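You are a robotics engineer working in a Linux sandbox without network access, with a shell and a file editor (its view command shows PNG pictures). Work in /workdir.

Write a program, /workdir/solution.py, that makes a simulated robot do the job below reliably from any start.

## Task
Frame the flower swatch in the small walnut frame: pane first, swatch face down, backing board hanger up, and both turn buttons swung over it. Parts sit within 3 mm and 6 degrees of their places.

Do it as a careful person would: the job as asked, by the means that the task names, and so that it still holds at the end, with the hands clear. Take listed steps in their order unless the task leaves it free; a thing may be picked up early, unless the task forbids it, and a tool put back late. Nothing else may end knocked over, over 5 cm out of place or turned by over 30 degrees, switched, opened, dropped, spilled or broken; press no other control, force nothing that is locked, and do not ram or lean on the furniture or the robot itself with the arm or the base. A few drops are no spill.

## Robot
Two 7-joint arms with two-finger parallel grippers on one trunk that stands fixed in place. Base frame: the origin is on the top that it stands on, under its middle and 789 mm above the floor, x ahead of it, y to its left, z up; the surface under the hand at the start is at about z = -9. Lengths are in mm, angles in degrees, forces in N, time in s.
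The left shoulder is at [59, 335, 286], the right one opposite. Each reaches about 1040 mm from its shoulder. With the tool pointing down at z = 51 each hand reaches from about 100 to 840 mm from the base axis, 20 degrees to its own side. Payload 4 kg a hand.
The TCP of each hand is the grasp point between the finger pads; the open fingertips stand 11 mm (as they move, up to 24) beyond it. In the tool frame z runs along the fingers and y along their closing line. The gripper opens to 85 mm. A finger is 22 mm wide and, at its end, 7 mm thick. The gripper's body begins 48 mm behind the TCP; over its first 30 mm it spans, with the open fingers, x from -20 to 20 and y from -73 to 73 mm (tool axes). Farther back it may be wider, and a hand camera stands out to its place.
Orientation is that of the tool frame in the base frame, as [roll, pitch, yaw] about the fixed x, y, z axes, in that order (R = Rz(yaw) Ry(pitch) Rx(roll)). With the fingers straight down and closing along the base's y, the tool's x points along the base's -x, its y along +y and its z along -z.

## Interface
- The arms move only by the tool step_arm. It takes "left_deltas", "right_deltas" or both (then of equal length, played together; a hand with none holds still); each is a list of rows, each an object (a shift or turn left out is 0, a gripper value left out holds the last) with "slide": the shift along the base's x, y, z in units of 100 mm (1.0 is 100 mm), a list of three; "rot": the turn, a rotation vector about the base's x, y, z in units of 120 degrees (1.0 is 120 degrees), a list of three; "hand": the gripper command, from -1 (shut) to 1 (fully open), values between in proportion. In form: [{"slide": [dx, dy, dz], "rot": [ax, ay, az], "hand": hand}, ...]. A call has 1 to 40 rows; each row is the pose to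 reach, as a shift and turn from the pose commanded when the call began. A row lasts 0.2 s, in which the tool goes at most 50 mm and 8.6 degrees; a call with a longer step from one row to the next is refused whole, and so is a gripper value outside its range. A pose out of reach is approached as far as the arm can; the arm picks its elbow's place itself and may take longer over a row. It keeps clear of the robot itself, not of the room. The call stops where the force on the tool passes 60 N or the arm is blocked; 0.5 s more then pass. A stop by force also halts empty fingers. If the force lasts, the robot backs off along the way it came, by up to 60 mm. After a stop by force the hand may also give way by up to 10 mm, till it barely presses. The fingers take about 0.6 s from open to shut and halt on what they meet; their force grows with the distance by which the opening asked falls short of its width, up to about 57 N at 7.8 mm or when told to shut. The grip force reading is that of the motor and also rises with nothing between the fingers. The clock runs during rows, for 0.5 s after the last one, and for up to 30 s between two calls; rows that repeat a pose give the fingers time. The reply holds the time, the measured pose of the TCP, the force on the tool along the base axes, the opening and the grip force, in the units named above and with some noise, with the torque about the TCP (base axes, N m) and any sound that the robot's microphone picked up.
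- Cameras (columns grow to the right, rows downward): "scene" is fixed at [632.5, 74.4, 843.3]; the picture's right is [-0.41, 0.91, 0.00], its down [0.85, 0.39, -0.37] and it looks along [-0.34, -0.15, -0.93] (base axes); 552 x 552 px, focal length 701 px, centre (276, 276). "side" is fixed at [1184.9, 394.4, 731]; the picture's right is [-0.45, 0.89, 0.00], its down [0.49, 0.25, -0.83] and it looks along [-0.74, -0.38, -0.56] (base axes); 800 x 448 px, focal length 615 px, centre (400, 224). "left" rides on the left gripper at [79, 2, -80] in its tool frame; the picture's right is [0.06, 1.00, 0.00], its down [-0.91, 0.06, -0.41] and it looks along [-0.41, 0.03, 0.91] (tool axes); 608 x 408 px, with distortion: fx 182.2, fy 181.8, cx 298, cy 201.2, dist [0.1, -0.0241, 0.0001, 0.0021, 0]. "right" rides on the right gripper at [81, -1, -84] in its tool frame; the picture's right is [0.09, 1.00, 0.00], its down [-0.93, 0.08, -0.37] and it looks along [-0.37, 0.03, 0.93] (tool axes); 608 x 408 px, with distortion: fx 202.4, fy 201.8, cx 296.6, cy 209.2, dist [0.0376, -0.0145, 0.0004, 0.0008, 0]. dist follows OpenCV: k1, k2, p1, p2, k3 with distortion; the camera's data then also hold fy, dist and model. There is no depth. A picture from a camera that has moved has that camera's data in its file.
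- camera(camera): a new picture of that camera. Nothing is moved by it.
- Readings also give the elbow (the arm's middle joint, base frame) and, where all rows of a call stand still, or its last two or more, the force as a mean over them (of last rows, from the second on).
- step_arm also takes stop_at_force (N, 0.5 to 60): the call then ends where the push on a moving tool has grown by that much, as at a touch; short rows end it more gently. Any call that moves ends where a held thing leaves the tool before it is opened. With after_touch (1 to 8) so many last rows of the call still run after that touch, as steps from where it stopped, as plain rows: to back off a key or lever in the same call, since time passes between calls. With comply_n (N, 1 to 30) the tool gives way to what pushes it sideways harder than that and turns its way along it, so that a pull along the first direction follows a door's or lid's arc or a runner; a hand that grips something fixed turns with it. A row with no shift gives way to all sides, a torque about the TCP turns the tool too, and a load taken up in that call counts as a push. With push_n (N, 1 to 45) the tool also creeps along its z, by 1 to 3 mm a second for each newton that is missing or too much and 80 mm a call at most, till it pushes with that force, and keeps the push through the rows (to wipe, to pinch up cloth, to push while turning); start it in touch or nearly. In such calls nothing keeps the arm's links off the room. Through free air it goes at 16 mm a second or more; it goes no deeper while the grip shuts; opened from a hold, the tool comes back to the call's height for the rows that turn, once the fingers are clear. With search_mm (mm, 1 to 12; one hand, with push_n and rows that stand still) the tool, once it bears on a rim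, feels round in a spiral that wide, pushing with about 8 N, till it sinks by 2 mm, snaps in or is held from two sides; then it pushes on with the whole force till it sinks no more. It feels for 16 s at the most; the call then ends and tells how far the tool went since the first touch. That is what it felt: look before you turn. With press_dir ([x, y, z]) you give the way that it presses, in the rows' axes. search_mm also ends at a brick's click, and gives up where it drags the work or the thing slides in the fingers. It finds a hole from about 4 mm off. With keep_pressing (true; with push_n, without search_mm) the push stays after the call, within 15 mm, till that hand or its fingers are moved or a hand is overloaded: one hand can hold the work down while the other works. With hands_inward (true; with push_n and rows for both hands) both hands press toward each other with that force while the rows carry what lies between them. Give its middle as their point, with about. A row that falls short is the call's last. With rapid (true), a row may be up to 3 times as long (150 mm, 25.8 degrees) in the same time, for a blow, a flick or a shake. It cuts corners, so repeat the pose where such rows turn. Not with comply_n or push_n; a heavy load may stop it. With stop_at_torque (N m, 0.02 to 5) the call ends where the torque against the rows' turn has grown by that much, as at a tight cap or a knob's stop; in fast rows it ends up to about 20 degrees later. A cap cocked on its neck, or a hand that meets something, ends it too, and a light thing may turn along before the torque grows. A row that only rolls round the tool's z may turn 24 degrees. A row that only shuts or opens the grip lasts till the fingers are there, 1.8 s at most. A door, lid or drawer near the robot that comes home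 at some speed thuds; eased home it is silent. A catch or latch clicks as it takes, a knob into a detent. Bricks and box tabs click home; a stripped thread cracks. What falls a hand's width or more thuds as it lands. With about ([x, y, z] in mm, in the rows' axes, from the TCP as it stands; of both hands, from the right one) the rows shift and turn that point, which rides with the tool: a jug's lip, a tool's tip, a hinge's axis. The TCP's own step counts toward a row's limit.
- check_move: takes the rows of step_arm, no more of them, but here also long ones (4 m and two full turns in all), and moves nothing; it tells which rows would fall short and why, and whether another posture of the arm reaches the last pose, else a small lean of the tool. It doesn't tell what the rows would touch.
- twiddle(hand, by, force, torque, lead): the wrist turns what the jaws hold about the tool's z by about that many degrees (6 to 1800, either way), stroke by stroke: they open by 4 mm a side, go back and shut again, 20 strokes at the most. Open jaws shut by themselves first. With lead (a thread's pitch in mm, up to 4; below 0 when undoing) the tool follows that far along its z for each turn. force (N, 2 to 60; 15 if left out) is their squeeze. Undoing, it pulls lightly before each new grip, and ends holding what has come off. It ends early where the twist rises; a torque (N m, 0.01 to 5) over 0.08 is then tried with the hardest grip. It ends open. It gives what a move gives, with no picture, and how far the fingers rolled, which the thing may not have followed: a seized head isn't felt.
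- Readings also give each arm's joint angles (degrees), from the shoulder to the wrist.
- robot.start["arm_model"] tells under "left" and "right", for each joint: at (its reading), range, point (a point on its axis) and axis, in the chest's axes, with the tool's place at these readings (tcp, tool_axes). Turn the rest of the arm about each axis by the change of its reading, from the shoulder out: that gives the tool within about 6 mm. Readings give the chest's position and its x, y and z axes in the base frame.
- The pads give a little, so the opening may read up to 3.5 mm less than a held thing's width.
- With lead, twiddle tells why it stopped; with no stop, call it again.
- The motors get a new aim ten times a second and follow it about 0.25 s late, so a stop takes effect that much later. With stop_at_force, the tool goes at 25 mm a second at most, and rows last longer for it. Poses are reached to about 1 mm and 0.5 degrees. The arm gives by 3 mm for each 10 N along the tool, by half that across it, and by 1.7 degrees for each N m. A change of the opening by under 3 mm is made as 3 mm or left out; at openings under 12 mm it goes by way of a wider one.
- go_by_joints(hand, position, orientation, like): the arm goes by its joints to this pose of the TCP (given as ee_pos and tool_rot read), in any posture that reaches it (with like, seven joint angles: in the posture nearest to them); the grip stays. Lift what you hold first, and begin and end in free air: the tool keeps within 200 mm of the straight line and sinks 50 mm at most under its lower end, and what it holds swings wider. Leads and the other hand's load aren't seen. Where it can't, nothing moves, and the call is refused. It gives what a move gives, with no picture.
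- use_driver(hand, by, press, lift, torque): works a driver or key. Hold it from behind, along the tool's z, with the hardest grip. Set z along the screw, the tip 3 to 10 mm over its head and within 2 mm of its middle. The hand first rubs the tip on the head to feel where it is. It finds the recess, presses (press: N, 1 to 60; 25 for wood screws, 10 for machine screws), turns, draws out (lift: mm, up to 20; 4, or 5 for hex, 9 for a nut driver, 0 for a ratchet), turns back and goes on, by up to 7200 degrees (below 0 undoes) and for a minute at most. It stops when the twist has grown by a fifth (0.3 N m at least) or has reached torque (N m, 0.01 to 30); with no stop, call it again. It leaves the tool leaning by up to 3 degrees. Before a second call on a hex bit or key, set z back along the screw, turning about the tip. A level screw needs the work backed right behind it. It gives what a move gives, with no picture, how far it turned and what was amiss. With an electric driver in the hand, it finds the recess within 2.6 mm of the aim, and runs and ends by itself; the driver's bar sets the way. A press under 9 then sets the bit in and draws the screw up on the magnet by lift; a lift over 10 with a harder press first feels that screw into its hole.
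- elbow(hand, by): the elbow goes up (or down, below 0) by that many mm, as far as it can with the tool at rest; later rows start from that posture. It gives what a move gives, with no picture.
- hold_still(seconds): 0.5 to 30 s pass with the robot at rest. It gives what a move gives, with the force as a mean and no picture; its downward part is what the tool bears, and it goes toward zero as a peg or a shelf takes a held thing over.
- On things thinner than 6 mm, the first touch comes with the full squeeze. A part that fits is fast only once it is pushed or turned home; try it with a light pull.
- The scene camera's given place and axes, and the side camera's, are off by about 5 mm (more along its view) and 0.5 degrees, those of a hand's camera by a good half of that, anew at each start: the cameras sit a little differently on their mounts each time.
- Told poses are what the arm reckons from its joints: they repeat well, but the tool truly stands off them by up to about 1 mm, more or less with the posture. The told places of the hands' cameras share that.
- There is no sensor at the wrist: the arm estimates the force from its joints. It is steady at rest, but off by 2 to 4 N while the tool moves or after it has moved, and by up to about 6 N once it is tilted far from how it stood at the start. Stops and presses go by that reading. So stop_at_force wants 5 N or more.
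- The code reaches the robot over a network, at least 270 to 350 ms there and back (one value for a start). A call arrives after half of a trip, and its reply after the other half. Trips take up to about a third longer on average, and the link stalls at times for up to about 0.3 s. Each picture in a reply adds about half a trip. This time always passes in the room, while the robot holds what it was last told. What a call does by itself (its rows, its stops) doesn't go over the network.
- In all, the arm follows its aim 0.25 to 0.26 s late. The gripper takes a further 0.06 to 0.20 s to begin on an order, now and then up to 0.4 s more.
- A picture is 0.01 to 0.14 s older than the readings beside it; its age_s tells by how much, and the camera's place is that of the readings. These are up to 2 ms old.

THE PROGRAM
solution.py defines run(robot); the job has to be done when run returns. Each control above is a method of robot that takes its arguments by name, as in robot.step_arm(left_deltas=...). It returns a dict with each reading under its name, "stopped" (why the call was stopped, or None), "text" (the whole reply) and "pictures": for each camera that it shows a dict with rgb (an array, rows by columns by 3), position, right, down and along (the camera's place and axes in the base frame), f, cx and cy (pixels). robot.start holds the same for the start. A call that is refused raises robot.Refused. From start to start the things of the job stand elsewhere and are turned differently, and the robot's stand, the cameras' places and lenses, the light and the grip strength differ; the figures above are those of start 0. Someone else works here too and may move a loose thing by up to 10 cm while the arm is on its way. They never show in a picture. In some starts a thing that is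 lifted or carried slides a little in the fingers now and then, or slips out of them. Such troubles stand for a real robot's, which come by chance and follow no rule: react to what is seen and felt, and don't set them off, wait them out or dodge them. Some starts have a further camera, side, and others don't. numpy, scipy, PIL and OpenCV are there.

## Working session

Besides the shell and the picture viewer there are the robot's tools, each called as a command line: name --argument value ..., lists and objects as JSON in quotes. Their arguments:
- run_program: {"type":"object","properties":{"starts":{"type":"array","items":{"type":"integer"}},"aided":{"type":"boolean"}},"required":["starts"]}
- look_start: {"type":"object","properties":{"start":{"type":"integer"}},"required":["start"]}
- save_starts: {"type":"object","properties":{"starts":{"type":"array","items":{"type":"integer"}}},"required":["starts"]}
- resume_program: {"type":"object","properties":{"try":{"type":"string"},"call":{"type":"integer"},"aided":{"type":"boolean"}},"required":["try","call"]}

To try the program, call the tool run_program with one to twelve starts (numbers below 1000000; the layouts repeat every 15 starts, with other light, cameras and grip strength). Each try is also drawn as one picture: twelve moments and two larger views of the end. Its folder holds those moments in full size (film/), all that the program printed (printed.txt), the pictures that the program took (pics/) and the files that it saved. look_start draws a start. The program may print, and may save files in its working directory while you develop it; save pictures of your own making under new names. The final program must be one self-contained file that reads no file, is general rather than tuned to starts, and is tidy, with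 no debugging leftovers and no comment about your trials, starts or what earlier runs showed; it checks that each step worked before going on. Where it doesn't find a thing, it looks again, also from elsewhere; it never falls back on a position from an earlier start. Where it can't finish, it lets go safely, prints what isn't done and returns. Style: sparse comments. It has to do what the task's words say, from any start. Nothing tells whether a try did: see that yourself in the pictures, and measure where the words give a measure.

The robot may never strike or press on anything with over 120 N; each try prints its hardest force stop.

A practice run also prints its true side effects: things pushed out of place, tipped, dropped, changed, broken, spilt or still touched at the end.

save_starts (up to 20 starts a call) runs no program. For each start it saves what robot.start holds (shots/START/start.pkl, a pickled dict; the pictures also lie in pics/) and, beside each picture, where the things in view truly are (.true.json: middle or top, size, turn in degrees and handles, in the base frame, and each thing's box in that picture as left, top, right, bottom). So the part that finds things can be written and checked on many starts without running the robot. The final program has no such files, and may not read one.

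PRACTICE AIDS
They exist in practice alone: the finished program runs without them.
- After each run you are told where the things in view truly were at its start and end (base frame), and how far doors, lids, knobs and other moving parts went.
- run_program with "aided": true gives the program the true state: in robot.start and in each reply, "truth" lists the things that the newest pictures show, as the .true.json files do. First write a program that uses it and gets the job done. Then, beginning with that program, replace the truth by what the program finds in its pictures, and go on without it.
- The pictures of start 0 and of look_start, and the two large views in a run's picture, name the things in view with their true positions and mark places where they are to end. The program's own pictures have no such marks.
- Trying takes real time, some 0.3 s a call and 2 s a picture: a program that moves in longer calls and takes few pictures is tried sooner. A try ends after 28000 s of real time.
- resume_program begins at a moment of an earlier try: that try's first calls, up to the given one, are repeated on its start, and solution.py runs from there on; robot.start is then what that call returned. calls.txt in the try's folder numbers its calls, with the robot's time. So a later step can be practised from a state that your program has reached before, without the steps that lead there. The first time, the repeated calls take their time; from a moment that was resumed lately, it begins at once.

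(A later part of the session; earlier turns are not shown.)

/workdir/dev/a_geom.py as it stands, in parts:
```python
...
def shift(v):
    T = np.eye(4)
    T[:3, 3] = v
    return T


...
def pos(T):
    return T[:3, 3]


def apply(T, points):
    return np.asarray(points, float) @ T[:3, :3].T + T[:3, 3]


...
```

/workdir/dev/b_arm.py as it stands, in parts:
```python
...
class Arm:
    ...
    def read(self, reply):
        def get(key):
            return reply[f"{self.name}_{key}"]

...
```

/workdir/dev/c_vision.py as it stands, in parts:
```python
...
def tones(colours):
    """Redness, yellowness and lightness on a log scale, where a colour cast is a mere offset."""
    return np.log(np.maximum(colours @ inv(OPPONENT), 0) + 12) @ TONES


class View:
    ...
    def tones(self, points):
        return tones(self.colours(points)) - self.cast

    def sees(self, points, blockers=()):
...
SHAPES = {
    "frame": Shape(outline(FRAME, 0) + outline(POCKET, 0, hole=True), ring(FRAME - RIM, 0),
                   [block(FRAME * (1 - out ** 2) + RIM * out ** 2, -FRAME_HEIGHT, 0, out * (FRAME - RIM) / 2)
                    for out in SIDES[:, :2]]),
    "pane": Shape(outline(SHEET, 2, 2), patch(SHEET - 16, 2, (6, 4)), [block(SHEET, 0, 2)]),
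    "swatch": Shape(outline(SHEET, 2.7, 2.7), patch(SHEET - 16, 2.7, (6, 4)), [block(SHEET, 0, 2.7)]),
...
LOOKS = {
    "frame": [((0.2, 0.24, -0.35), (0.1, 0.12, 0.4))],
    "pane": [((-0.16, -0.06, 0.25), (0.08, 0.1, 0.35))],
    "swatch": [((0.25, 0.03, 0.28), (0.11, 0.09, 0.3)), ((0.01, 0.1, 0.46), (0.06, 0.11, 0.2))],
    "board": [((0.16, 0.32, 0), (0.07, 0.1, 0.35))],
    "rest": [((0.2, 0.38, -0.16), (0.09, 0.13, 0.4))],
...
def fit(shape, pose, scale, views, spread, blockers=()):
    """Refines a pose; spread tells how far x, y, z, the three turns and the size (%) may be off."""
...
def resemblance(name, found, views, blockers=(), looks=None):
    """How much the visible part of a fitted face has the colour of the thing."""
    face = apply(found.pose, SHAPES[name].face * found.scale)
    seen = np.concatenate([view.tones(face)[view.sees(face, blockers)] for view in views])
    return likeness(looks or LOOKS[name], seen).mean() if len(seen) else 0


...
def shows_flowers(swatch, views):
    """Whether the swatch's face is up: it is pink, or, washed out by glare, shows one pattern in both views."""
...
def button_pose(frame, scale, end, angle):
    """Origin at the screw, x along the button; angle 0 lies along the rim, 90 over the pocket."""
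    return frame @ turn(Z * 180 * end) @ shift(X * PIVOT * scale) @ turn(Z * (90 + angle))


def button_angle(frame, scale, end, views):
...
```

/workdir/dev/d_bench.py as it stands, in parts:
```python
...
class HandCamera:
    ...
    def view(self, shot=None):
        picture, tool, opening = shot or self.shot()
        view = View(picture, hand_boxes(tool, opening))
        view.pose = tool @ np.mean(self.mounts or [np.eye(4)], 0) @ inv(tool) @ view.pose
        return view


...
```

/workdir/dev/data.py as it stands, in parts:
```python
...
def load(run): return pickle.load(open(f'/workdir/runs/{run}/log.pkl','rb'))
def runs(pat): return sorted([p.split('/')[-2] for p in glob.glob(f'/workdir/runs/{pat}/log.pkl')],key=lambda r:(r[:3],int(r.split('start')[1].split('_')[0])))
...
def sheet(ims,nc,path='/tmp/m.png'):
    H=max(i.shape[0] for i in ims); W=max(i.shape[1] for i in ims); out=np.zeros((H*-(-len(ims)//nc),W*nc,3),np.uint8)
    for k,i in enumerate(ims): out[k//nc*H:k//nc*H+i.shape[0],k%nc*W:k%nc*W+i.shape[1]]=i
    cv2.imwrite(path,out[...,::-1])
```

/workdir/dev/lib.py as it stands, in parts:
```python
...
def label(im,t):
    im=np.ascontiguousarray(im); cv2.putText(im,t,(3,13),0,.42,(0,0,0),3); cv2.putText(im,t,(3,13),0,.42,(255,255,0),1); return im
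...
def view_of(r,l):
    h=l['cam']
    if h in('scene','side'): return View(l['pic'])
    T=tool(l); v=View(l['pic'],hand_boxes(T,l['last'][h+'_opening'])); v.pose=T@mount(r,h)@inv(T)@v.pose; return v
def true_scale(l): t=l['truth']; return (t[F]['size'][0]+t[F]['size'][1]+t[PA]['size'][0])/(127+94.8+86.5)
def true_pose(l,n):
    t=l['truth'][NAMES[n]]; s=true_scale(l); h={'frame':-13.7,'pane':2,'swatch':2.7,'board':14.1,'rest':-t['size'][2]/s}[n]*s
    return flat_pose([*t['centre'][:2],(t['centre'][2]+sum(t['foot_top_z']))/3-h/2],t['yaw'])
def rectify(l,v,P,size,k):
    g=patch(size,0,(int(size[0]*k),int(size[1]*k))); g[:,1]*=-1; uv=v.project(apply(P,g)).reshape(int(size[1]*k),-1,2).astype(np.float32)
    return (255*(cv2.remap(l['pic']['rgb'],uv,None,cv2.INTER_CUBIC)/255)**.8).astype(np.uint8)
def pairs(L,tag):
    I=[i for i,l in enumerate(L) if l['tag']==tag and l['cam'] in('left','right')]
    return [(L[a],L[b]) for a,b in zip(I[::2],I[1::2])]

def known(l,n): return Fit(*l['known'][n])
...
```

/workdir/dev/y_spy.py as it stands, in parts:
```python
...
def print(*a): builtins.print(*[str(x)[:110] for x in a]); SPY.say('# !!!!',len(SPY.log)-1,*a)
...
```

```bash
cd /workdir/dev && cat lib.py y_spy.py z_drop.py t46.py sm.sh ed.py; ls ../runs | tail -30
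```

```text
import glob as _g
for _f in sorted(_g.glob('/workdir/dev/[a-h]_*.py')): exec(compile(open(_f).read(),_f,'exec'))
from data import *
np.set_printoptions(precision=2,suppress=True,linewidth=200)
def overlay(pic,view,shape,pose,scale,size=300,margin=12,extra=()):
    P=view.project(apply(pose,shape.edges[:,:2]*scale)); lo,hi=P.reshape(-1,2).min(0)-margin,P.reshape(-1,2).max(0)+margin; k=size/(hi-lo).max(); c=(lo+hi)/2
    im=cv2.warpAffine((255*(pic['rgb']/255)**.8).astype(np.uint8),np.array([[k,0,size/2-k*c[0]],[0,k,size/2-k*c[1]]]),(size,size),flags=cv2.INTER_CUBIC)
    for p in ((P.mean(1)-c)*k+size/2): cv2.circle(im,tuple((p*16).round().astype(int)),20,(255,0,0),-1,cv2.LINE_AA,4)
    for p in extra: cv2.circle(im,tuple((((view.project(p)-c)*k+size/2)*16).round().astype(int)),20,(0,255,0),-1,cv2.LINE_AA,4)
    return im
def label(im,t):
    im=np.ascontiguousarray(im); cv2.putText(im,t,(3,13),0,.42,(0,0,0),3); cv2.putText(im,t,(3,13),0,.42,(255,255,0),1); return im
NAMES={'frame':F,'pane':PA,'swatch':SW,'board':BO,'rest':RE}
@functools.lru_cache(None)
def mount(r,h):
    M=[mount_error(View(l['pic']),tool(l),85) for l in load(r) if l['cam']==h and l['last'][h+'_opening']>84]
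    return np.mean([m for m,s in M if s>.75] or [np.eye(4)],0)
def view_of(r,l):
    h=l['cam']
    if h in('scene','side'): return View(l['pic'])
    T=tool(l); v=View(l['pic'],hand_boxes(T,l['last'][h+'_opening'])); v.pose=T@mount(r,h)@inv(T)@v.pose; return v
def true_scale(l): t=l['truth']; return (t[F]['size'][0]+t[F]['size'][1]+t[PA]['size'][0])/(127+94.8+86.5)
def true_pose(l,n):
    t=l['truth'][NAMES[n]]; s=true_scale(l); h={'frame':-13.7,'pane':2,'swatch':2.7,'board':14.1,'rest':-t['size'][2]/s}[n]*s
    return flat_pose([*t['centre'][:2],(t['centre'][2]+sum(t['foot_top_z']))/3-h/2],t['yaw'])
def rectify(l,v,P,size,k):
    g=patch(size,0,(int(size[0]*k),int(size[1]*k))); g[:,1]*=-1; uv=v.project(apply(P,g)).reshape(int(size[1]*k),-1,2).astype(np.float32)
    return (255*(cv2.remap(l['pic']['rgb'],uv,None,cv2.INTER_CUBIC)/255)**.8).astype(np.uint8)
def pairs(L,tag):
    I=[i for i,l in enumerate(L) if l['tag']==tag and l['cam'] in('left','right')]
    return [(L[a],L[b]) for a,b in zip(I[::2],I[1::2])]

def known(l,n): return Fit(*l['known'][n])
def bench(l):
    b=Job.__new__(Job); b.known={k:Fit(*v) for k,v in l['known'].items()}; b.scale=l['scale']; b.measures=[(b.scale,l["table"]+13.7*b.scale)]; b.table=l['table']; b.tall=l['tall']; b.buttons=[0,0]; return b
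class FakeRobot:
    def __init__(s,start,last): s.start=dict(pickle.load(open(f'/workdir/shots/{start%15}/start.pkl','rb'))); s.start.update(last)
def arms_of(r,l): R=FakeRobot(int(r.split('start')[1].split('_')[0]),l['last']); return [Arm(R,'left'),Arm(R,'right')]

import pickle,time,builtins,traceback
NAMES=dict(frame='small walnut frame',pane='acrylic pane',swatch='flower swatch',board='backing board',rest='ribbed rest')
np.set_printoptions(precision=1,suppress=True,linewidth=200)
class Spy:
    def __init__(s,r):
        s.r=r; s.start=r.start; s.Refused=r.Refused; s.T={}; s.log=[]; s.f=open('trace.txt','w'); s.last={}; s.upd(r.start); s.stack=['']; s.job=None
    def upd(s,rep):
        for t in rep.get('truth') or []:
            o=s.T.get(t['name']); s.T[t['name']]=t
            if o and any(o.get(k)!=t.get(k) for k in('centre','yaw','foot_top_z')) and 'button' not in t['name']: s.say('      ~',t['name'].split()[-1],t['centre'],t.get('yaw'),t.get('tilt'),t.get('foot_top_z'))
        s.last.update({k:v for k,v in rep.items() if k not in('pictures','truth')})
    def say(s,*a): builtins.print(*a,file=s.f,flush=True)
    def __getattr__(s,n):
        def call(**kw):
            try: rep=getattr(s.r,n)(**kw)
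            except s.Refused as e: s.say('  ',n,'REFUSED',e); raise
            h='left' if 'left_deltas' in kw else 'right'; tag='/'.join(s.stack[-2:])
            extra=[l[:200] for l in rep['text'].split('\n') if not l.startswith(('left_','right_','time_s','chest','stops so')) and 'joints allow' not in l]
            if n=='step_arm': s.say('  ',s.stack[-1],h[0],len(kw[h+'_deltas']),'t',rep['time_s'],rep[h+'_ee_pos'],'F',rep[h+'_force'],'o',rep[h+'_opening'],rep[h+'_grasp_force'],np.round(rep[h+'_joint angles']).astype(int),*extra)
            elif n!='camera': s.say('  ',n,h[0],len(kw.get(h+'_deltas',[])),*extra)
            s.upd(rep)
            if n=='camera': s.say('   pic',len(s.log),kw['camera'],tag); s.log.append(dict(tag=tag,cam=kw['camera'],pic=rep['pictures'][kw['camera']],last=dict(s.last),truth=dict(s.T),known={k:tuple(v) for k,v in s.job.known.items()},scale=s.job.scale,table=s.job.table,tall=s.job.tall))
            return rep
        return call
def err(n,P,H=None):
    t=SPY.T.get(NAMES[n])
    if not t: return pos(P)
    s=(SPY.T[NAMES['frame']]['size'][0]+SPY.T[NAMES['frame']]['size'][1])/221.8; h={'frame':-13.7,'pane':2,'swatch':2.7,'board':14.1,'rest':-t['size'][2]/s}[n]*s
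    e=apply(P,Z*h/2)-[*t['centre'][:2],(t['centre'][2]+sum(t['foot_top_z']))/3]
    if H is not None: e=apply(turn(-Z*yaw_of(H)),e)
    return f"err{e} yaw{wrap(yaw_of(P)-t['yaw'],180):.1f} tilt{tilt_of(P):.1f}/{t['tilt']}"
def spy(name,after=None):
    f=getattr(Job,name)
    def g(self,*a,**k):
        SPY.stack.append(name+''.join(':'+x for x in a if isinstance(x,str) and x in NAMES))
        try: r=f(self,*a,**k)
        finally: tag=SPY.stack.pop()
        if after:
            try: SPY.say('#',len(SPY.log)-1,tag,*after(self,r,*a))
            except Exception as e: SPY.say('# spy',repr(e))
        return r
    setattr(Job,name,g)
def _find(j,r,n):
    o=[f'sup{j.known[n].support:.2f} s{j.known[n].scale:.3f}',err(n,r)]
    if n=='frame': o+=[np.round(j.buttons),[t['now'] for t in SPY.T.values() if 'button' in t['name']]]
    if n in PARTS and gap(r,j.seat(n))[0]<40: p=inv(j.seat(n))@r; o+=['REL',pos(p),f'{wrap(yaw_of(p),180):.1f} {tilt_of(p):.1f}']
    return o
def _pinched(j,r,arm,n,*a):
    t=SPY.T.get(NAMES[n])
    return [arm.opening,t and apply(inv(arm.pose),t['centre'])-Z*(tip_reach(3)+j.width/2)]
spy('find',_find); spy('survey',lambda j,r,n:[list(j.known)]); spy('map_tall_things',lambda j,r:[len(j.tall)])
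spy('approach',lambda j,r,arm,n,*a:[arm.name]); spy('in_hand',lambda j,r,arm,n,*a:[err(n,r,arm.pose)])
spy('frame_in',lambda j,r,*a:[f"sup{r.support:.2f}",err('frame',r.pose,j.working.pose)])
spy('take',lambda j,r,*a:[f'cost{r[1].cost:.1f} lean{180-tilt_of(r[1].pose):.0f} floor{r[1].on_floor} w{r[1].width:.1f} o{j.hold[1]} sq{r[1].squeeze:.1f}',apply(r[1].pose,Z*tip_reach(r[1].width))])
spy('refresh_rest',lambda j,r,s:[f"sup{j.known['rest'].support:.2f}",err('rest',j.known['rest'].pose,j.known['rest'].pose)])
spy('scoop_up',lambda j,r,arm,n,s:[s.slope,s.side,round(s.depth,1),round(s.offset,1),s.lean,arm.name]); spy('pinched',_pinched)
for n in('nudge','lay_in','drop_in','set_down','back_off','right_board','regrip','drag_clear'): spy(n,lambda *a:[])
spy('swing_button',lambda j,r,*e:[e,np.round(j.buttons),[t['now'] for t in SPY.T.values() if 'button' in t['name']]])
def print(*a): builtins.print(*[str(x)[:110] for x in a]); SPY.say('# !!!!',len(SPY.log)-1,*a)
def run(robot):
    global SPY
    for c in('left','right','scene'):
        if c not in robot.start['pictures']: robot.start['pictures'][c]=robot.camera(camera=c)['pictures'][c]
    SPY=Spy(robot); j=SPY.job=Job(SPY)
    try: variant(j); j.run()
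    except Exception: builtins.print(traceback.format_exc()[-700:])
    finally: pickle.dump(SPY.log,open('log.pkl','wb')); SPY.say('# end',SPY.last['time_s'])
def variant(j): pass
def variant(j):
    rng=np.random.default_rng(int(j.robot.start['pictures']['scene']['rgb'].sum())); go=j.go; rg=j.regrip
    left={'drop_in:pane':int(rng.random()<.6),'lay_in':1,'drop_in:board':int(rng.random()<.3),'slide':int(rng.random()<.6)}
    def g(arm,T,**how):
        tag=SPY.stack[-1]
        if len(j.load) and left.get(tag) and 'heights' not in how:
            left[tag]-=1; path=j.route(arm,arm.aim,T,**how); f=rng.uniform(.25,1); arm.follow(path[:max(2,int(len(path)*f))]); arm.grip(arm.opening+25); SPY.say('# INJECT',tag,round(f,2))
            raise Trouble('dropped '+tag)
        go(arm,T,**how)
    def r(arm,T):
        if left['slide'] and not left['lay_in']: left['slide']=0; d=rng.uniform(6,15); T=shift(Z*d)@T; SPY.say('# INJECT slide',round(d))
        rg(arm,T)
    j.go=g; j.regrip=r
exec(open('lib.py').read())
ims=[]
for r,i in(('027_start144',27),('027_start149',32)):
    L=load(r); l=L[i]; t=L[8]['truth']['glue bottle']; P=l['tall']; d=norm(P[:,:2]-t['centre'][:2]); Q=P[d<60]
    print(r,t['centre'],t['size'],len(Q)); print(sorted(collections.Counter(Q[:,2].astype(int).tolist()).items()))
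    ims+=[L[k]['pic']['rgb'] for k in(0,4,i)]
sheet(ims,3)
# usage: sm.sh runprefix pattern
for d in /workdir/runs/$1*; do echo "== ${d##*/}"; grep '^#' $d/trace.txt | grep -E "$2" | cut -c3-${3:-150}; done
def sub(f,*prs):
    p='/workdir/dev/'+f; s=open(p).read()
    for a,b in zip(prs[::2],prs[1::2]):
        if isinstance(a,tuple):
            i=s.index(a[0]); j=s.index(a[1],i+1) if a[1] else len(s); s=s[:i]+b+s[j:]
        else:
            assert s.count(a)==1,(s.count(a),a); s=s.replace(a,b)
    open(p,'w').write(s)
022_start133
022_start135
022_start136
023_start135
024_start0
024_start1
024_start2
024_start3
024_start5
024_start7
025_start1
025_start2
025_start5
025_start7
026_start10
026_start3
026_start7
026_start8
027_start122
027_start137
027_start138
027_start139
027_start140
027_start141
027_start142
027_start143
027_start144
027_start145
027_start146
027_start149
```

```bash
cd /workdir/dev && grep -nE '^#|~ (swatch|frame)' ../runs/027_start143/trace.txt | cut -c1-150 | sed -n '30,150p'
```

```text
140:      ~ swatch [406.0, -95.0, 29.0] 122.0 32 [14.0, 45.0]
142:# 27 pinched:swatch 2.8 [-1.1  0.8 -5.2]
143:# 27 scoop_up:swatch 35 1 5.3 -0.0 0 left
145:      ~ swatch [454.0, -65.0, 44.0] 123.0 87 [18.0, 71.0]
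147:      ~ swatch [453.0, -66.0, 43.0] 123.0 90 [17.0, 69.0]
150:      ~ swatch [455.0, -65.0, 43.0] 123.0 87 [17.0, 69.0]
151:# 27 regrip
152:# 27 pinched:swatch 2.8 [ -0.2   0.2 -20. ]
154:      ~ swatch [419.0, -29.0, 60.0] 165.0 87 [34.0, 87.0]
156:      ~ swatch [428.0, 1.0, 16.0] 167.0 4 [12.0, 20.0]
157:# INJECT lay_in 0.48
158:# !!!! 27 Trying again: dropped lay_in
161:# 27 back_off
168:# 29 find:frame sup0.70 s0.968 err[-1.5  0.1 -1.2] yaw0.0 tilt0.0/0 [1. 4.] [0.0, 0.0]
179:# 33 find:swatch sup0.96 s0.976 err[-1.1  0.8 -1. ] yaw0.2 tilt2.8/3
180:# 33 refresh_rest sup0.77 err[-2.4  1.2 -2.8] yaw0.5 tilt0.0/0
185:# 34 approach:swatch left
188:      ~ swatch [430.0, 5.0, 14.0] 165.0 1 [12.0, 16.0]
190:      ~ frame [365.0, 23.0, 6.0] 35.0 0 [-1.0, 13.0]
192:      ~ swatch [431.0, 12.0, 30.0] 166.0 38 [13.0, 48.0]
193:# 34 pinched:swatch 2.8 [ 1.2 -1.8 -7.5]
194:# 34 scoop_up:swatch 44 -1 7.3 0.0 0 left
196:      ~ swatch [457.0, -65.0, 44.0] 123.0 89 [16.0, 71.0]
197:# INJECT slide 10
199:      ~ swatch [455.0, -67.0, 43.0] 122.0 84 [17.0, 69.0]
202:      ~ swatch [457.0, -66.0, 43.0] 122.0 90 [17.0, 69.0]
203:# 34 regrip
204:# 34 pinched:swatch 2.8 [  1.7  -0.9 -13.5]
206:      ~ swatch [364.0, 25.0, 52.0] 56.0 90 [25.0, 78.0]
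208:# 35 frame_in sup0.84 err[-0.3 -0.5 -0.9] yaw0.4 tilt0.0/0
210:      ~ swatch [365.0, 23.0, 44.0] 56.0 90 [17.0, 70.0]
212:      ~ swatch [365.0, 21.0, 31.0] 55.0 90 [5.0, 58.0]
214:      ~ frame [366.0, 22.0, 6.0] 35.0 0 [-1.0, 13.0]
216:      ~ swatch [357.0, 33.0, 29.0] 35.0 59 [5.0, 54.0]
218:      ~ swatch [360.0, 29.0, 29.0] 36.0 62 [5.0, 53.0]
221:      ~ swatch [362.0, 27.0, 21.0] 35.0 30 [5.0, 38.0]
223:      ~ swatch [364.0, 24.0, 11.0] 34.0 8 [5.0, 16.0]
225:      ~ frame [367.0, 22.0, 6.0] 35.0 0 [-1.0, 13.0]
227:      ~ swatch [367.0, 22.0, 7.0] 36.0 0 [5.0, 8.0]
230:# 35 lay_in
237:# 37 find:frame sup0.81 s0.969 err[-1.4  0.4 -0.8] yaw0.3 tilt0.0/0 [-0.  4.] [0.0, 0.0]
238:# 37 find:swatch sup0.86 s0.967 err[-1.5  0.1  1. ] yaw-0.4 tilt1.0/0 REL [-0.3 -0.2  1.5] 0.3 1.0
239:# !!!! 37 Trying again: the swatch lies face up in the frame
240:# 37 back_off
246:# 39 find:frame sup0.81 s0.969 err[-1.   0.2 -0.7] yaw0.4 tilt0.0/0 [5. 1.] [0.0, 0.0]
247:# 39 find:swatch sup0.92 s0.968 err[-1.3 -0.1  0.7] yaw-0.3 tilt0.9/0 REL [-0.4 -0.1  1.2] 0.3 0.9
248:# !!!! 39 Trying again: the swatch lies face up in the frame
249:# 39 back_off
256:# 41 find:frame sup0.72 s0.969 err[-1.2  0.4 -0.7] yaw0.4 tilt0.0/0 [-3.  0.] [0.0, 0.0]
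257:# 41 find:swatch sup0.85 s0.972 err[-1.4  0.1  0.5] yaw-0.3 tilt0.4/0 REL [-0.6 -0.3  1. ] 0.3 0.4
258:# !!!! 41 Trying again: the swatch lies face up in the frame
259:# 41 back_off
265:# 43 find:frame sup0.70 s0.970 err[-1.2  0.6  0.3] yaw0.4 tilt0.0/0 [ 1. -2.] [0.0, 0.0]
266:# 43 find:swatch sup0.87 s0.970 err[-1.6  0.4  1.1] yaw-0.3 tilt2.1/0 REL [-0.5 -0.1  1.6] 0.3 2.1
267:# !!!! 43 Trying again: the swatch lies face up in the frame
268:# 43 back_off
274:# 45 find:frame sup0.78 s0.970 err[-1.4  0.5 -0. ] yaw0.4 tilt0.0/0 [-0.  3.] [0.0, 0.0]
275:# 45 find:swatch sup0.93 s0.970 err[-1.6  0.   0.8] yaw-0.4 tilt0.2/0 REL [-0.5 -0.3  1.2] 0.2 0.2
276:# !!!! 45 Trying again: the swatch lies face up in the frame
277:# 45 back_off
284:# 47 find:frame sup0.71 s0.970 err[-1.5  0.2 -1.4] yaw0.3 tilt0.0/0 [-1.  2.] [0.0, 0.0]
285:# 47 find:swatch sup0.87 s0.964 err[-1.4 -0.1  1.2] yaw-0.4 tilt2.7/0 REL [-0.2 -0.4  1.7] 0.2 2.7
286:# !!!! 47 Trying again: the swatch lies face up in the frame
287:# 47 back_off
294:# 49 find:frame sup0.78 s0.970 err[-0.8  0.4 -1.1] yaw0.3 tilt0.0/0 [ 6. -0.] [0.0, 0.0]
295:# 49 find:swatch sup0.79 s0.970 err[-1.3 -0.1  0. ] yaw-0.3 tilt0.6/0 REL [-0.6 -0.2  0.5] 0.4 0.6
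296:# !!!! 49 Trying again: the swatch lies face up in the frame
297:# 49 back_off
303:# 51 find:frame sup0.79 s0.970 err[-0.8  0.4 -1.2] yaw0.2 tilt0.0/0 [ 4. -3.] [0.0, 0.0]
304:# 51 find:swatch sup0.91 s0.970 err[-1.3 -0.   0. ] yaw-0.6 tilt1.0/0 REL [-0.5  0.   0.5] 0.2 1.0
305:# !!!! 51 Trying again: the swatch lies face up in the frame
306:# 51 back_off
313:# 53 find:frame sup0.62 s0.970 err[-1.4  0.7  0.7] yaw0.3 tilt0.0/0 [-1.  4.] [0.0, 0.0]
314:# 53 find:swatch sup0.95 s0.970 err[-1.8  0.5  1. ] yaw-0.3 tilt0.3/0 REL [-0.2 -0.5  1.5] 0.3 0.3
315:# !!!! 53 Trying again: the swatch lies face up in the frame
316:# 53 back_off
322:# 55 find:frame sup0.64 s0.970 err[-1.3 -0.1  1.2] yaw0.4 tilt0.0/0 [ 1. -2.] [0.0, 0.0]
323:# 55 find:swatch sup0.86 s0.970 err[-2.2 -1.   4.2] yaw-0.1 tilt5.6/0 REL [-2.  -1.3  4.7] 0.4 5.6
324:# 55 refresh_rest sup0.94 err[-2.8  1.3 -1.8] yaw0.3 tilt0.0/0
329:# 56 approach:swatch right
331:      ~ swatch [367.0, 22.0, 6.0] 36.0 0 [5.0, 8.0]
334:      ~ frame [307.0, 83.0, 6.0] 39.0 0 [-1.0, 13.0]
336:      ~ swatch [306.0, 83.0, 6.0] 39.0 0 [5.0, 8.0]
341:      ~ frame [307.0, 82.0, 6.0] 39.0 0 [-1.0, 13.0]
343:      ~ swatch [306.0, 82.0, 7.0] 39.0 0 [5.0, 8.0]
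344:# 56 drag_clear:swatch
356:# 60 find:frame sup0.62 s0.970 err[-0.7  0.2  0.3] yaw-0.0 tilt0.0/0 [1. 2.] [0.0, 0.0]
368:# 64 find:swatch sup0.85 s0.970 err[-0.6  0.5  1.5] yaw-0.6 tilt1.7/0 REL [-0.5  0.9  1.9] -0.6 1.7
369:# !!!! 64 Trying again: the swatch lies face up in the frame
370:# 64 back_off
376:# 66 find:frame sup0.71 s0.970 err[-0.8  0.1 -0.4] yaw-0.0 tilt0.0/0 [-2.  1.] [0.0, 0.0]
377:# 66 find:swatch sup0.80 s0.970 err[-0.6 -0.1  0.3] yaw-0.1 tilt1.8/0 REL [-0.9  0.4  0.8] -0.1 1.8
378:# !!!! 66 Trying again: the swatch lies face up in the frame
379:# 66 back_off
385:# 68 find:frame sup0.63 s0.970 err[-0.9  0.3  0. ] yaw-0.1 tilt0.0/0 [1. 2.] [0.0, 0.0]
386:# 68 find:swatch sup0.97 s0.970 err[ 1.7 -2.9  0.9] yaw-0.0 tilt0.2/0 REL [-0.9 -3.4  1.3] 0.0 0.2
387:# spy KeyError('rest')
396:# 71 find:rest sup0.86 s0.961 err[-4.3 -1.6 -2.8] yaw0.3 tilt0.0/0
401:# 72 approach:swatch left
403:      ~ swatch [306.0, 82.0, 6.0] 39.0 0 [5.0, 8.0]
406:      ~ frame [224.0, 55.0, 6.0] 29.0 0 [-1.0, 13.0]
408:      ~ swatch [222.0, 56.0, 6.0] 29.0 0 [5.0, 8.0]
413:      ~ frame [224.0, 54.0, 6.0] 28.0 0 [-1.0, 13.0]
415:      ~ swatch [223.0, 54.0, 7.0] 28.0 0 [5.0, 8.0]
416:# 72 drag_clear:swatch
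428:# 76 find:frame sup0.75 s0.970 err[-0.5  0.5 -0.5] yaw0.0 tilt0.0/0 [2. 2.] [0.0, 0.0]
439:# 80 find:swatch sup0.87 s0.966 err[-0.5  0.8  1.8] yaw0.0 tilt2.8/0 REL [-0.7  0.6  2.2] -0.0 2.8
440:# !!!! 80 Trying again: the swatch lies face up in the frame
441:# 80 back_off
447:# 82 find:frame sup0.66 s0.970 err[-0.8  0.6 -1.2] yaw-0.0 tilt0.0/0 [1. 6.] [0.0, 0.0]
448:# 82 find:swatch sup0.82 s0.964 err[-0.4  0.8  2.1] yaw-0.2 tilt2.8/0 REL [-0.5  0.5  2.5] -0.1 2.8
449:# !!!! 82 Trying again: the swatch lies face up in the frame
450:# 82 back_off
457:# 84 find:frame sup0.70 s0.970 err[-0.9  0.  -0.5] yaw0.2 tilt0.0/0 [-1. -1.] [0.0, 0.0]
458:# 84 find:swatch sup0.85 s0.970 err[-0.8  0.1  0.4] yaw-0.1 tilt1.4/0 REL [-0.8  0.6  0.8] -0.3 1.4
459:# !!!! 84 Trying again: the swatch lies face up in the frame
460:# 84 back_off
466:# 86 find:frame sup0.64 s0.971 err[-1.1  0.4 -0.3] yaw0.1 tilt0.0/0 [1. 3.] [0.0, 0.0]
467:# 86 find:swatch sup0.86 s0.964 err[-0.8  0.5  2.1] yaw-0.1 tilt2.3/0 REL [-0.7  0.5  2.5] -0.2 2.3
468:# !!!! 86 Trying again: the swatch lies face up in the frame
469:# 86 back_off
```

```bash
cd /workdir/dev && cat data.py && python - <<'E'
import json,glob
for s in range(15):
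    fs=glob.glob(f'/workdir/shots/{s}/pics/*scene.true.json')+glob.glob(f'/workdir/shots/{s}/*scene.true.json')
    t=json.load(open(fs[0]))
    t=t if isinstance(t,list) else t.get('things')
    print(s,[(x['name'][:12],[round(v) for v in x['centre'][:2]],round(x['size'][2])) for x in t if 'size' in x and x['size'][2]>30])
E
```

```text
import pickle,glob,numpy as np,cv2,json,functools
from scipy.spatial.transform import Rotation
F,PA,SW,BO,RE='small walnut frame','acrylic pane','flower swatch','backing board','ribbed rest'
@functools.lru_cache(3)
def load(run): return pickle.load(open(f'/workdir/runs/{run}/log.pkl','rb'))
def runs(pat): return sorted([p.split('/')[-2] for p in glob.glob(f'/workdir/runs/{pat}/log.pkl')],key=lambda r:(r[:3],int(r.split('start')[1].split('_')[0])))
def tool(l,h=None):
    h=h or l['cam']; T=np.eye(4); T[:3,3]=l['last'][h+'_ee_pos']; T[:3,:3]=Rotation.from_euler('xyz',l['last'][h+'_tool_rot'],degrees=True).as_matrix(); return T
def sheet(ims,nc,path='/tmp/m.png'):
    H=max(i.shape[0] for i in ims); W=max(i.shape[1] for i in ims); out=np.zeros((H*-(-len(ims)//nc),W*nc,3),np.uint8)
    for k,i in enumerate(ims): out[k//nc*H:k//nc*H+i.shape[0],k%nc*W:k%nc*W+i.shape[1]]=i
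    cv2.imwrite(path,out[...,::-1])
0 [('pen pot', [278, -240], 98)]
1 [('pen pot', [285, -262], 98)]
2 []
3 [('pen pot', [230, -286], 98)]
4 []
5 [('pen pot', [248, -332], 98)]
6 []
7 []
8 [('pen pot', [279, -212], 98)]
9 [('glue bottle', [439, -120], 175)]
10 []
11 [('pen pot', [229, -254], 98)]
12 []
13 []
14 [('glue bottle', [406, -299], 175), ('pen pot', [431, -66], 98)]
```

```bash
cd /workdir/dev && cat > t47.py <<'E'
exec(open('lib.py').read())
r='027_start143'; L=load(r)
for i in range(28,38): print(i,L[i]['tag'],L[i]['cam'])
ims=[]
for i in (25,26,32,33,34,36):
    l=L[i]; v=view_of(r,l); ims.append(label(rectify(l,v,true_pose(l,'swatch')@shift(Z*2.7),(130,100),3),str(i)))
sheet(ims,3)
k=known(L[34],'swatch'); V=[view_of(r,L[i]) for i in(32,33)]
print(shows_flowers(k,V),[resemblance("swatch", k, V, looks=[look]) for look in LOOKS["swatch"]])
E
python t47.py
```

```text
28 /find:frame left
29 /find:frame left
30 /find:swatch left
31 /find:swatch left
32 /find:swatch left
33 /find:swatch left
34 scoop_up:swatch/approach:swatch left
35 /lay_in left
36 /find:frame left
37 /find:frame left
True [np.float32(0.72161406), np.float32(0.52236336)]
```

View /tmp/m.png

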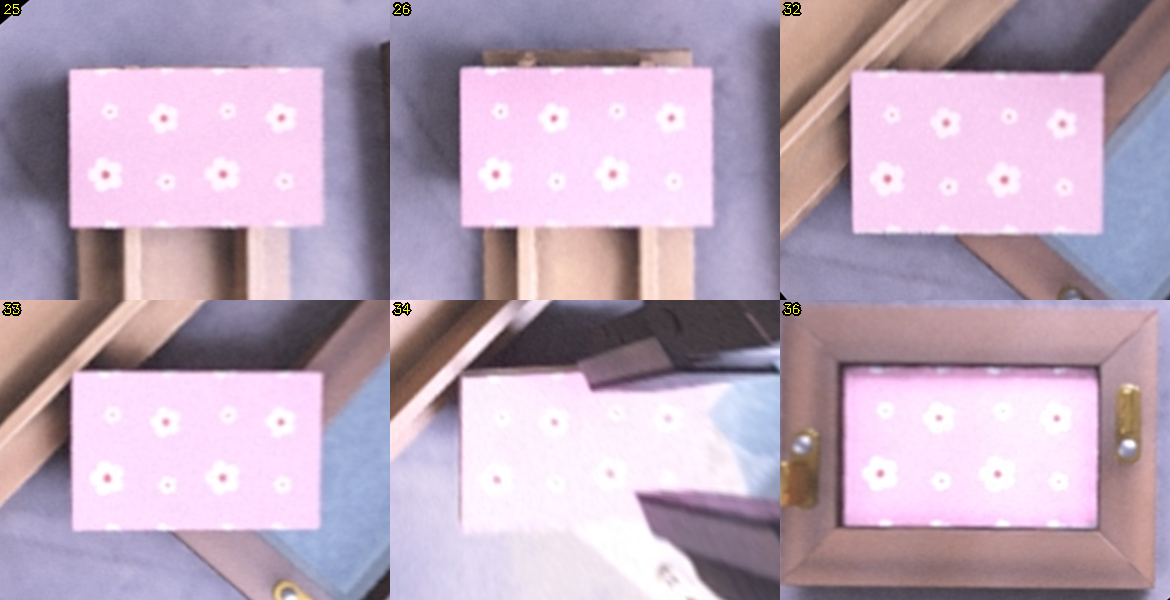

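```bash
cd /workdir/dev && cat > t48.py <<'E'
exec(open('lib.py').read())
seen=set()
for r in runs('0*')[::-1]:
    s=int(r.split('start')[1].split('_')[0])
    if s in seen: continue
    try: L=load(r)
    except Exception as e: continue
    if not L or not L[0].get('truth'): continue
    seen.add(s)
    T=L[min(8,len(L)-1)]['truth']
    tall=[(n[:11],np.round(t['centre'][:2]).astype(int).tolist(),round(t['foot_top_z'][1]-t['foot_top_z'][0])) for n,t in T.items() if 'foot_top_z' in t and t['foot_top_z'][1]-t['foot_top_z'][0]>30]
    print(r,s%15,tall, np.round(T[F]['centre'][:2]) if F in T else None)
E
python t48.py | sort -k2 -n
```

```text
018_start120 0 [('pen pot', [277, -240], 98)] [413.  30.]
023_start135 0 [('pen pot', [278, -240], 98)] [413.  30.]
024_start0 0 [('pen pot', [278, -240], 98)] [413.  30.]
003_start16 1 [('pen pot', [285, -262], 98)] [399. -21.]
004_start31 1 [('pen pot', [285, -262], 98)] [399. -21.]
004_start46 1 [('pen pot', [285, -262], 98)] [399. -21.]
005_start61 1 [('pen pot', [285, -263], 98)] [399. -21.]
008_start91 1 [('pen pot', [285, -262], 98)] [399. -21.]
011_start76 1 [('pen pot', [285, -262], 98)] [399. -21.]
018_start121 1 [('pen pot', [285, -262], 98)] [399. -21.]
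022_start136 1 [('pen pot', [285, -262], 98)] [399. -21.]
025_start1 1 [('pen pot', [285, -262], 98)] [399. -21.]
025_start2 2 [] [385. -15.]
027_start122 2 [] [385. -15.]
027_start137 2 [] [385. -15.]
018_start123 3 [('backing boa', [491, 18], 36), ('pen pot', [230, -286], 98)] [286. -50.]
026_start3 3 [('backing boa', [492, 18], 35), ('pen pot', [230, -286], 98)] [286. -50.]
027_start138 3 [('backing boa', [495, 14], 35), ('glue bottle', [412, 175], 176), ('pen pot', [235, -292], 98)] [286. -50.]
012_start4 4 [] [ 357. -182.]
021_start124 4 [] [ 357. -183.]
027_start139 4 [] [ 357. -182.]
018_start125 5 [('pen pot', [248, -332], 98)] [359. -95.]
025_start5 5 [('pen pot', [248, -332], 98)] [359. -95.]
027_start140 5 [('pen pot', [248, -332], 98)] [359. -95.]
012_start6 6 [] [ 373. -105.]
018_start126 6 [] [ 373. -105.]
027_start141 6 [] [ 373. -105.]
022_start127 7 [('backing boa', [554, 125], 43)] [424.  17.]
026_start7 7 [('backing boa', [554, 124], 43)] [424.  17.]
027_start142 7 [('backing boa', [554, 125], 43)] [424.  17.]
022_start128 8 [('backing boa', [295, 14], 40), ('pen pot', [280, -212], 98)] [365.  25.]
026_start8 8 [('backing boa', [295, 14], 40), ('pen pot', [279, -212], 98)] [365.  24.]
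027_start143 8 [('backing boa', [295, 14], 40), ('pen pot', [280, -212], 98)] [365.  25.]
012_start9 9 [('glue bottle', [439, -120], 175)] [ 250. -216.]
013_start24 9 [('glue bottle', [439, -120], 175)] [ 250. -216.]
022_start129 9 [('glue bottle', [439, -120], 175)] [ 250. -216.]
027_start144 9 [('glue bottle', [439, -120], 175)] [ 250. -216.]
018_start115 10 [] [341. -26.]
022_start130 10 [] [341. -26.]
026_start10 10 [] [341. -26.]
027_start145 10 [] [341. -26.]
013_start11 11 [('pen pot', [229, -254], 98)] [389.  51.]
013_start26 11 [('pen pot', [229, -254], 98)] [389.  51.]
018_start116 11 [('pen pot', [229, -254], 98)] [389.  51.]
022_start131 11 [('pen pot', [229, -254], 98)] [389.  51.]
027_start146 11 [('pen pot', [229, -254], 98)] [389.  51.]
011_start12 12 [] [ 357. -200.]
018_start117 12 [] [ 357. -200.]
022_start132 12 [] [ 357. -200.]
013_start13 13 [] [ 308. -204.]
013_start28 13 [] [ 308. -204.]
018_start118 13 [] [ 308. -204.]
022_start133 13 [] [ 308. -204.]
013_start14 14 [('glue bottle', [406, -299], 175), ('pen pot', [431, -66], 99)] [ 204. -288.]
014_start29 14 [('pen pot', [431, -66], 99), ('glue bottle', [406, -299], 175)] [ 204. -288.]
014_start59 14 [('pen pot', [431, -66], 99), ('glue bottle', [406, -299], 175)] [ 205. -288.]
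016_start44 14 [('pen pot', [431, -66], 99), ('glue bottle', [406, -299], 175)] [ 204. -288.]
016_start74 14 [('pen pot', [431, -66], 99), ('glue bottle', [406, -299], 175)] [ 204. -288.]
016_start89 14 [('pen pot', [431, -66], 99), ('glue bottle', [406, -299], 175)] [ 205. -288.]
018_start119 14 [('pen pot', [431, -66], 99), ('glue bottle', [406, -299], 175)] [ 204. -288.]
027_start149 14 [('pen pot', [431, -66], 99), ('glue bottle', [406, -299], 175)] [ 204. -288.]
```

```bash
cd /workdir/dev && python - <<'E'
import re,glob,numpy as np
for f in sorted(glob.glob('/workdir/runs/027_*/trace.txt')+glob.glob('/workdir/runs/022_*/trace.txt')):
    o=[]
    for h in 'lr':
        J=[]
        for l in open(f):
            m=re.search(r' '+h+r' \d+ t [\d.]+ \[([^\]]*)\] F \[[^\]]*\] o \S+ \S+ \[([^\]]*)\]',l)
            if m and float(m[1].split(',')[2])>280: J.append(list(map(int,m[2].split()))[2])
        o.append(J[:14])
    print(f.split('/')[-2],o)
E
grep -n 'neither' ../runs/027_start144/trace.txt | head -3; grep -n '~ board' ../runs/027_start144/trace.txt | head -20; sed -n 1,5p ../runs/027_start144/calls.txt; python - <<'E'
import pickle
s=pickle.load(open('/workdir/shots/0/start.pkl','rb'))
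print(s['arm_model']['right']['range'])
E
```

```text
022_start122 [[1, -9, -9, -15, -15, -65, -65, -106, -106, -96, -96, -87], [-8, -42, -59, -54, -80, -83, -102, -104, -110, -108, -110, -121, -119, -120]]
022_start127 [[-8, -25, -23, -27, -28, -28, -27, -26, -25, -11, -27], [4, 0]]
022_start128 [[-17, -25, -22], [-50, -58, -62, -59, -61, -56, -57, -52, -53, -30]]
022_start129 [[20, 0, 1, 0, 0, -1, 1, 1, 1, 16, -9, 18, -4, 3], [35, 37, 37, 31, 33, 43, 33, 38]]
022_start130 [[10, -18, -17, -21, -20, -19, -18, -18, -17, -7, -20, -5], [40, 33, 33, -1]]
022_start131 [[-4, -3, -28, -5, 4, -21, -23, -11, 10, -23, -25, -9, 1, -13], [-36, -73, -97, -91, -105, -104, -111, -111, -116, -107, -104, -100, -111, -120]]
022_start132 [[14, 9, 8, 15, 9, 9, 30], [-2, -173, -156, -155, -141, -140, -124, -124, -105, -104, -106, -103, -103, -89]]
022_start133 [[33, 10, 10, 9, 11, 10, 10, 10, 9, 24, 26, 26, 30, 35], [4, -13, 14, 14, 18]]
022_start135 [[-11, -20, -10, 6], [-56, -64, -92, -97, -105, -109, -112, -115, -117, -106, -108, -102, -105, -106]]
022_start136 [[-12, -12, -8, -6, -5, -5, 2], [-31, -45, -61, -73, -68, -64, -59, -58, -54, -72, -72, -72, -72, -15]]
027_start122 [[1, -9, -9, -6, -6, 10], [-8, -42, -60, -54, -80, -84, -102, -104, -111, -108, -107, -106, -111]]
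027_start137 [[15, 6, 10], [-33, -55, -70, -65, -83, -82, -95, -96, -103, -108, -104, -106, -106, -104]]
027_start138 [[8, -15, -15, -18, -18, -19, -18, -18, -16, -4, -4, 10, 27, 27], [-33, -43, -33, -39, -83, -83, -87]]
027_start139 [[21, 21, 26, 36, 25, 25, 25, 24, -22, -49, -14], [17, -69, -71, -51, -54, -38, -41, -29, -31, -88, -87, -84, -84, -81]]
027_start140 [[14, -19, -16, -14, -13, -14, -13, -12, -12, -10, -10, 12, 12, -53], [0, -5, -25, -12]]
027_start141 [[7, -16, -14, -15, -14, -14, -14, -13, -12, -10, -10, -2, 5, -34], [9, -7, -7, -3, 15, 15, -108, -103]]
027_start142 [[-35, -54, -58, -57, -53, -52, -49, -48, -46, -47, -47, -49, -52, -78], [-2, -7, -7, 11]]
027_start143 [[-4, -25, -25, -27, -26, -28, -27, -28, -26, 0, -18, -30, -20, -30], [-10, -19, -32, -22, -44]]
027_start144 [[21, -2, -1, 0, 0, 0, 0, 0, 0, 19, 19, 29, 33, 29], [-8, -9, 0, 0, 12, 12, 12, 12, 54, 52, 56, 134, 125, 146]]
027_start145 [[-4, -23, -22, -27, -25, -27, -26, -25, -24, -16, -1], [118]]
027_start146 [[-12, -12, -11, -49, -49, -47], [2, -47, -48, -44, -46, -44, -42, -43, -40, -74, -80, -80, -79, -73]]
027_start149 [[6, 4, 7, 7, -5, -4, -7, -14, 2], [10, 6, 4, -4, -5, -16, -16, -29, -29, -25, -29, -19, -12, -12]]
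308:# !!!! 49 Trying again: neither hand can take the board
339:# !!!! 53 Trying again: neither hand can take the board
370:# !!!! 57 Trying again: neither hand can take the board
268:      ~ board [149.0, -349.0, 1.0] -96.0 0 [-6.0, 8.0]
1 4.9 s step_arm
2 11.6 s step_arm
3 11.9 s camera
4 16.1 s check_move
5 21.4 s step_arm
[[-175.0, 175.0], [-126.0, 126.0], [-175.0, 175.0], [2.0, 145.0], [-175.0, 175.0], [-117.0, 117.0], [-175.0, 175.0]]
```

```bash
cd /workdir/dev && cat > t49.py <<'E'
exec(open('lib.py').read())
import sys
from multiprocessing import Pool
def contrast(frame, scale, end, views):
    angles = np.arange(-135, 225, 2)
    fin = np.array([[x, 0, z] for x in (8, 11, 14, 17) for z in (2, 5, 8, 11)]) * scale
    points = np.array([apply(button_pose(frame, scale, end, angle), fin) for angle in angles])
    seen = np.array([view.sees(points) for view in views])
    brass = np.array([view.tones(points) @ [-0.5, 1, 0] for view in views])
    brass = np.sum(brass * seen, (0, 2)) / (seen.sum((0, 2)) + 1)
    return brass.max(),np.median(brass)
def one(r):
    L=load(r); out=[]
    for a,b in pairs(L,'/find:frame'):
        if F not in b['truth']: continue
        P=true_pose(b,'frame'); V=[view_of(r,a),view_of(r,b)]; s=true_scale(b)
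        if not all(v.sees(pos(P)[None]).all() for v in V): continue
        f=fit(SHAPES['frame'],P,s,V,[2,2,2,0,0,1,0])
        tr=[t['now'] for t in b['truth'].values() if 'button' in t['name'] and 'now' in t]
        for e in(0,1):
            ang=button_angle(f.pose,s,e,V); m,d=contrast(f.pose,s,e,V)
            out.append((r,[i for i,l in enumerate(L) if l is b][0],e,round(ang),tr,min(abs(ang-abs(x)) for x in tr),round(m,2),round(m-d,2)))
    return out
with Pool(8) as p: R=sum(p.map(one,runs('027_*')+runs('022_*')),[])
good=[x for x in R if x[5]<12]; print(len(good),np.percentile([x[6] for x in good],[0,1,5,50]),np.percentile([x[7] for x in good],[0,1,5,50]))
for x in R:
    if x[5]>=12: print(x)
print(sorted(good,key=lambda x:x[6])[:8])
E
nproc; time python t49.py
```

```text
2
588 [0.25 0.32 0.45 0.6 ] [0.09 0.2  0.35 0.5 ]
('027_start122', 56, 1, 163, [0.0, -0.0], np.float64(163.16375446940634), np.float64(0.24), np.float64(0.03))
('027_start122', 63, 1, 95, [0.0, 0.1], np.float64(95.31517814908479), np.float64(0.31), np.float64(0.04))
('027_start122', 68, 1, 169, [0.0, -0.0], np.float64(168.99376730694073), np.float64(0.3), np.float64(0.04))
('027_start139', 29, 1, 80, [0.0, 0.0], np.float64(80.08626224206215), np.float64(0.06), np.float64(0.06))
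('027_start139', 36, 1, 62, [0.0, 0.5], np.float64(61.37501523843925), np.float64(0.13), np.float64(0.09))
('027_start139', 41, 1, 22, [0.0, 0.0], np.float64(22.04503846438666), np.float64(0.19), np.float64(0.16))
('027_start139', 46, 1, 21, [0.0, 5.2], np.float64(15.446594862032441), np.float64(0.32), np.float64(0.26))
('027_start139', 51, 1, 29, [0.0, 15.0], np.float64(14.401743795265595), np.float64(0.38), np.float64(0.27))
('027_start140', 34, 1, -18, [0.0, 0.0], np.float64(18.245901866034497), np.float64(0.1), np.float64(0.03))
('027_start141', 22, 1, 114, [0.0, 0.0], np.float64(114.49680372386449), np.float64(0.12), np.float64(0.01))
('027_start141', 30, 1, 173, [0.0, -0.0], np.float64(173.2612761114827), np.float64(0.15), np.float64(0.06))
('027_start146', 34, 0, 129, [0.0, 0.0], np.float64(128.69523835451258), np.float64(0.06), np.float64(0.06))
[('027_start146', 76, 1, -5, [0.0, 0.0], np.float64(4.855879088852179), np.float64(0.25), np.float64(0.09)), ('022_start131', 37, 1, 3, [0.0, -0.0], np.float64(2.5245386801260925), np.float64(0.26), np.float64(0.16)), ('022_start131', 147, 1, 0, [0.0, -0.0], np.float64(0.09874754884399307), np.float64(0.27), np.float64(0.15)), ('022_start131', 231, 1, 1, [0.0, -0.0], np.float64(0.6385778311680766), np.float64(0.27), np.float64(0.16)), ('022_start131', 80, 1, 4, [0.0, -0.0], np.float64(3.8976333620276047), np.float64(0.32), np.float64(0.2)), ('022_start131', 158, 1, 5, [0.0, -0.0], np.float64(5.417746630440039), np.float64(0.32), np.float64(0.19)), ('022_start131', 173, 1, 5, [0.0, -0.0], np.float64(4.869513243047622), np.float64(0.32), np.float64(0.2)), ('022_start131', 134, 1, 2, [0.0, -0.0], np.float64(2.22250328469303), np.float64(0.33), np.float64(0.2))]
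real	0m19.472s
user	0m35.195s
sys	0m2.150s
```

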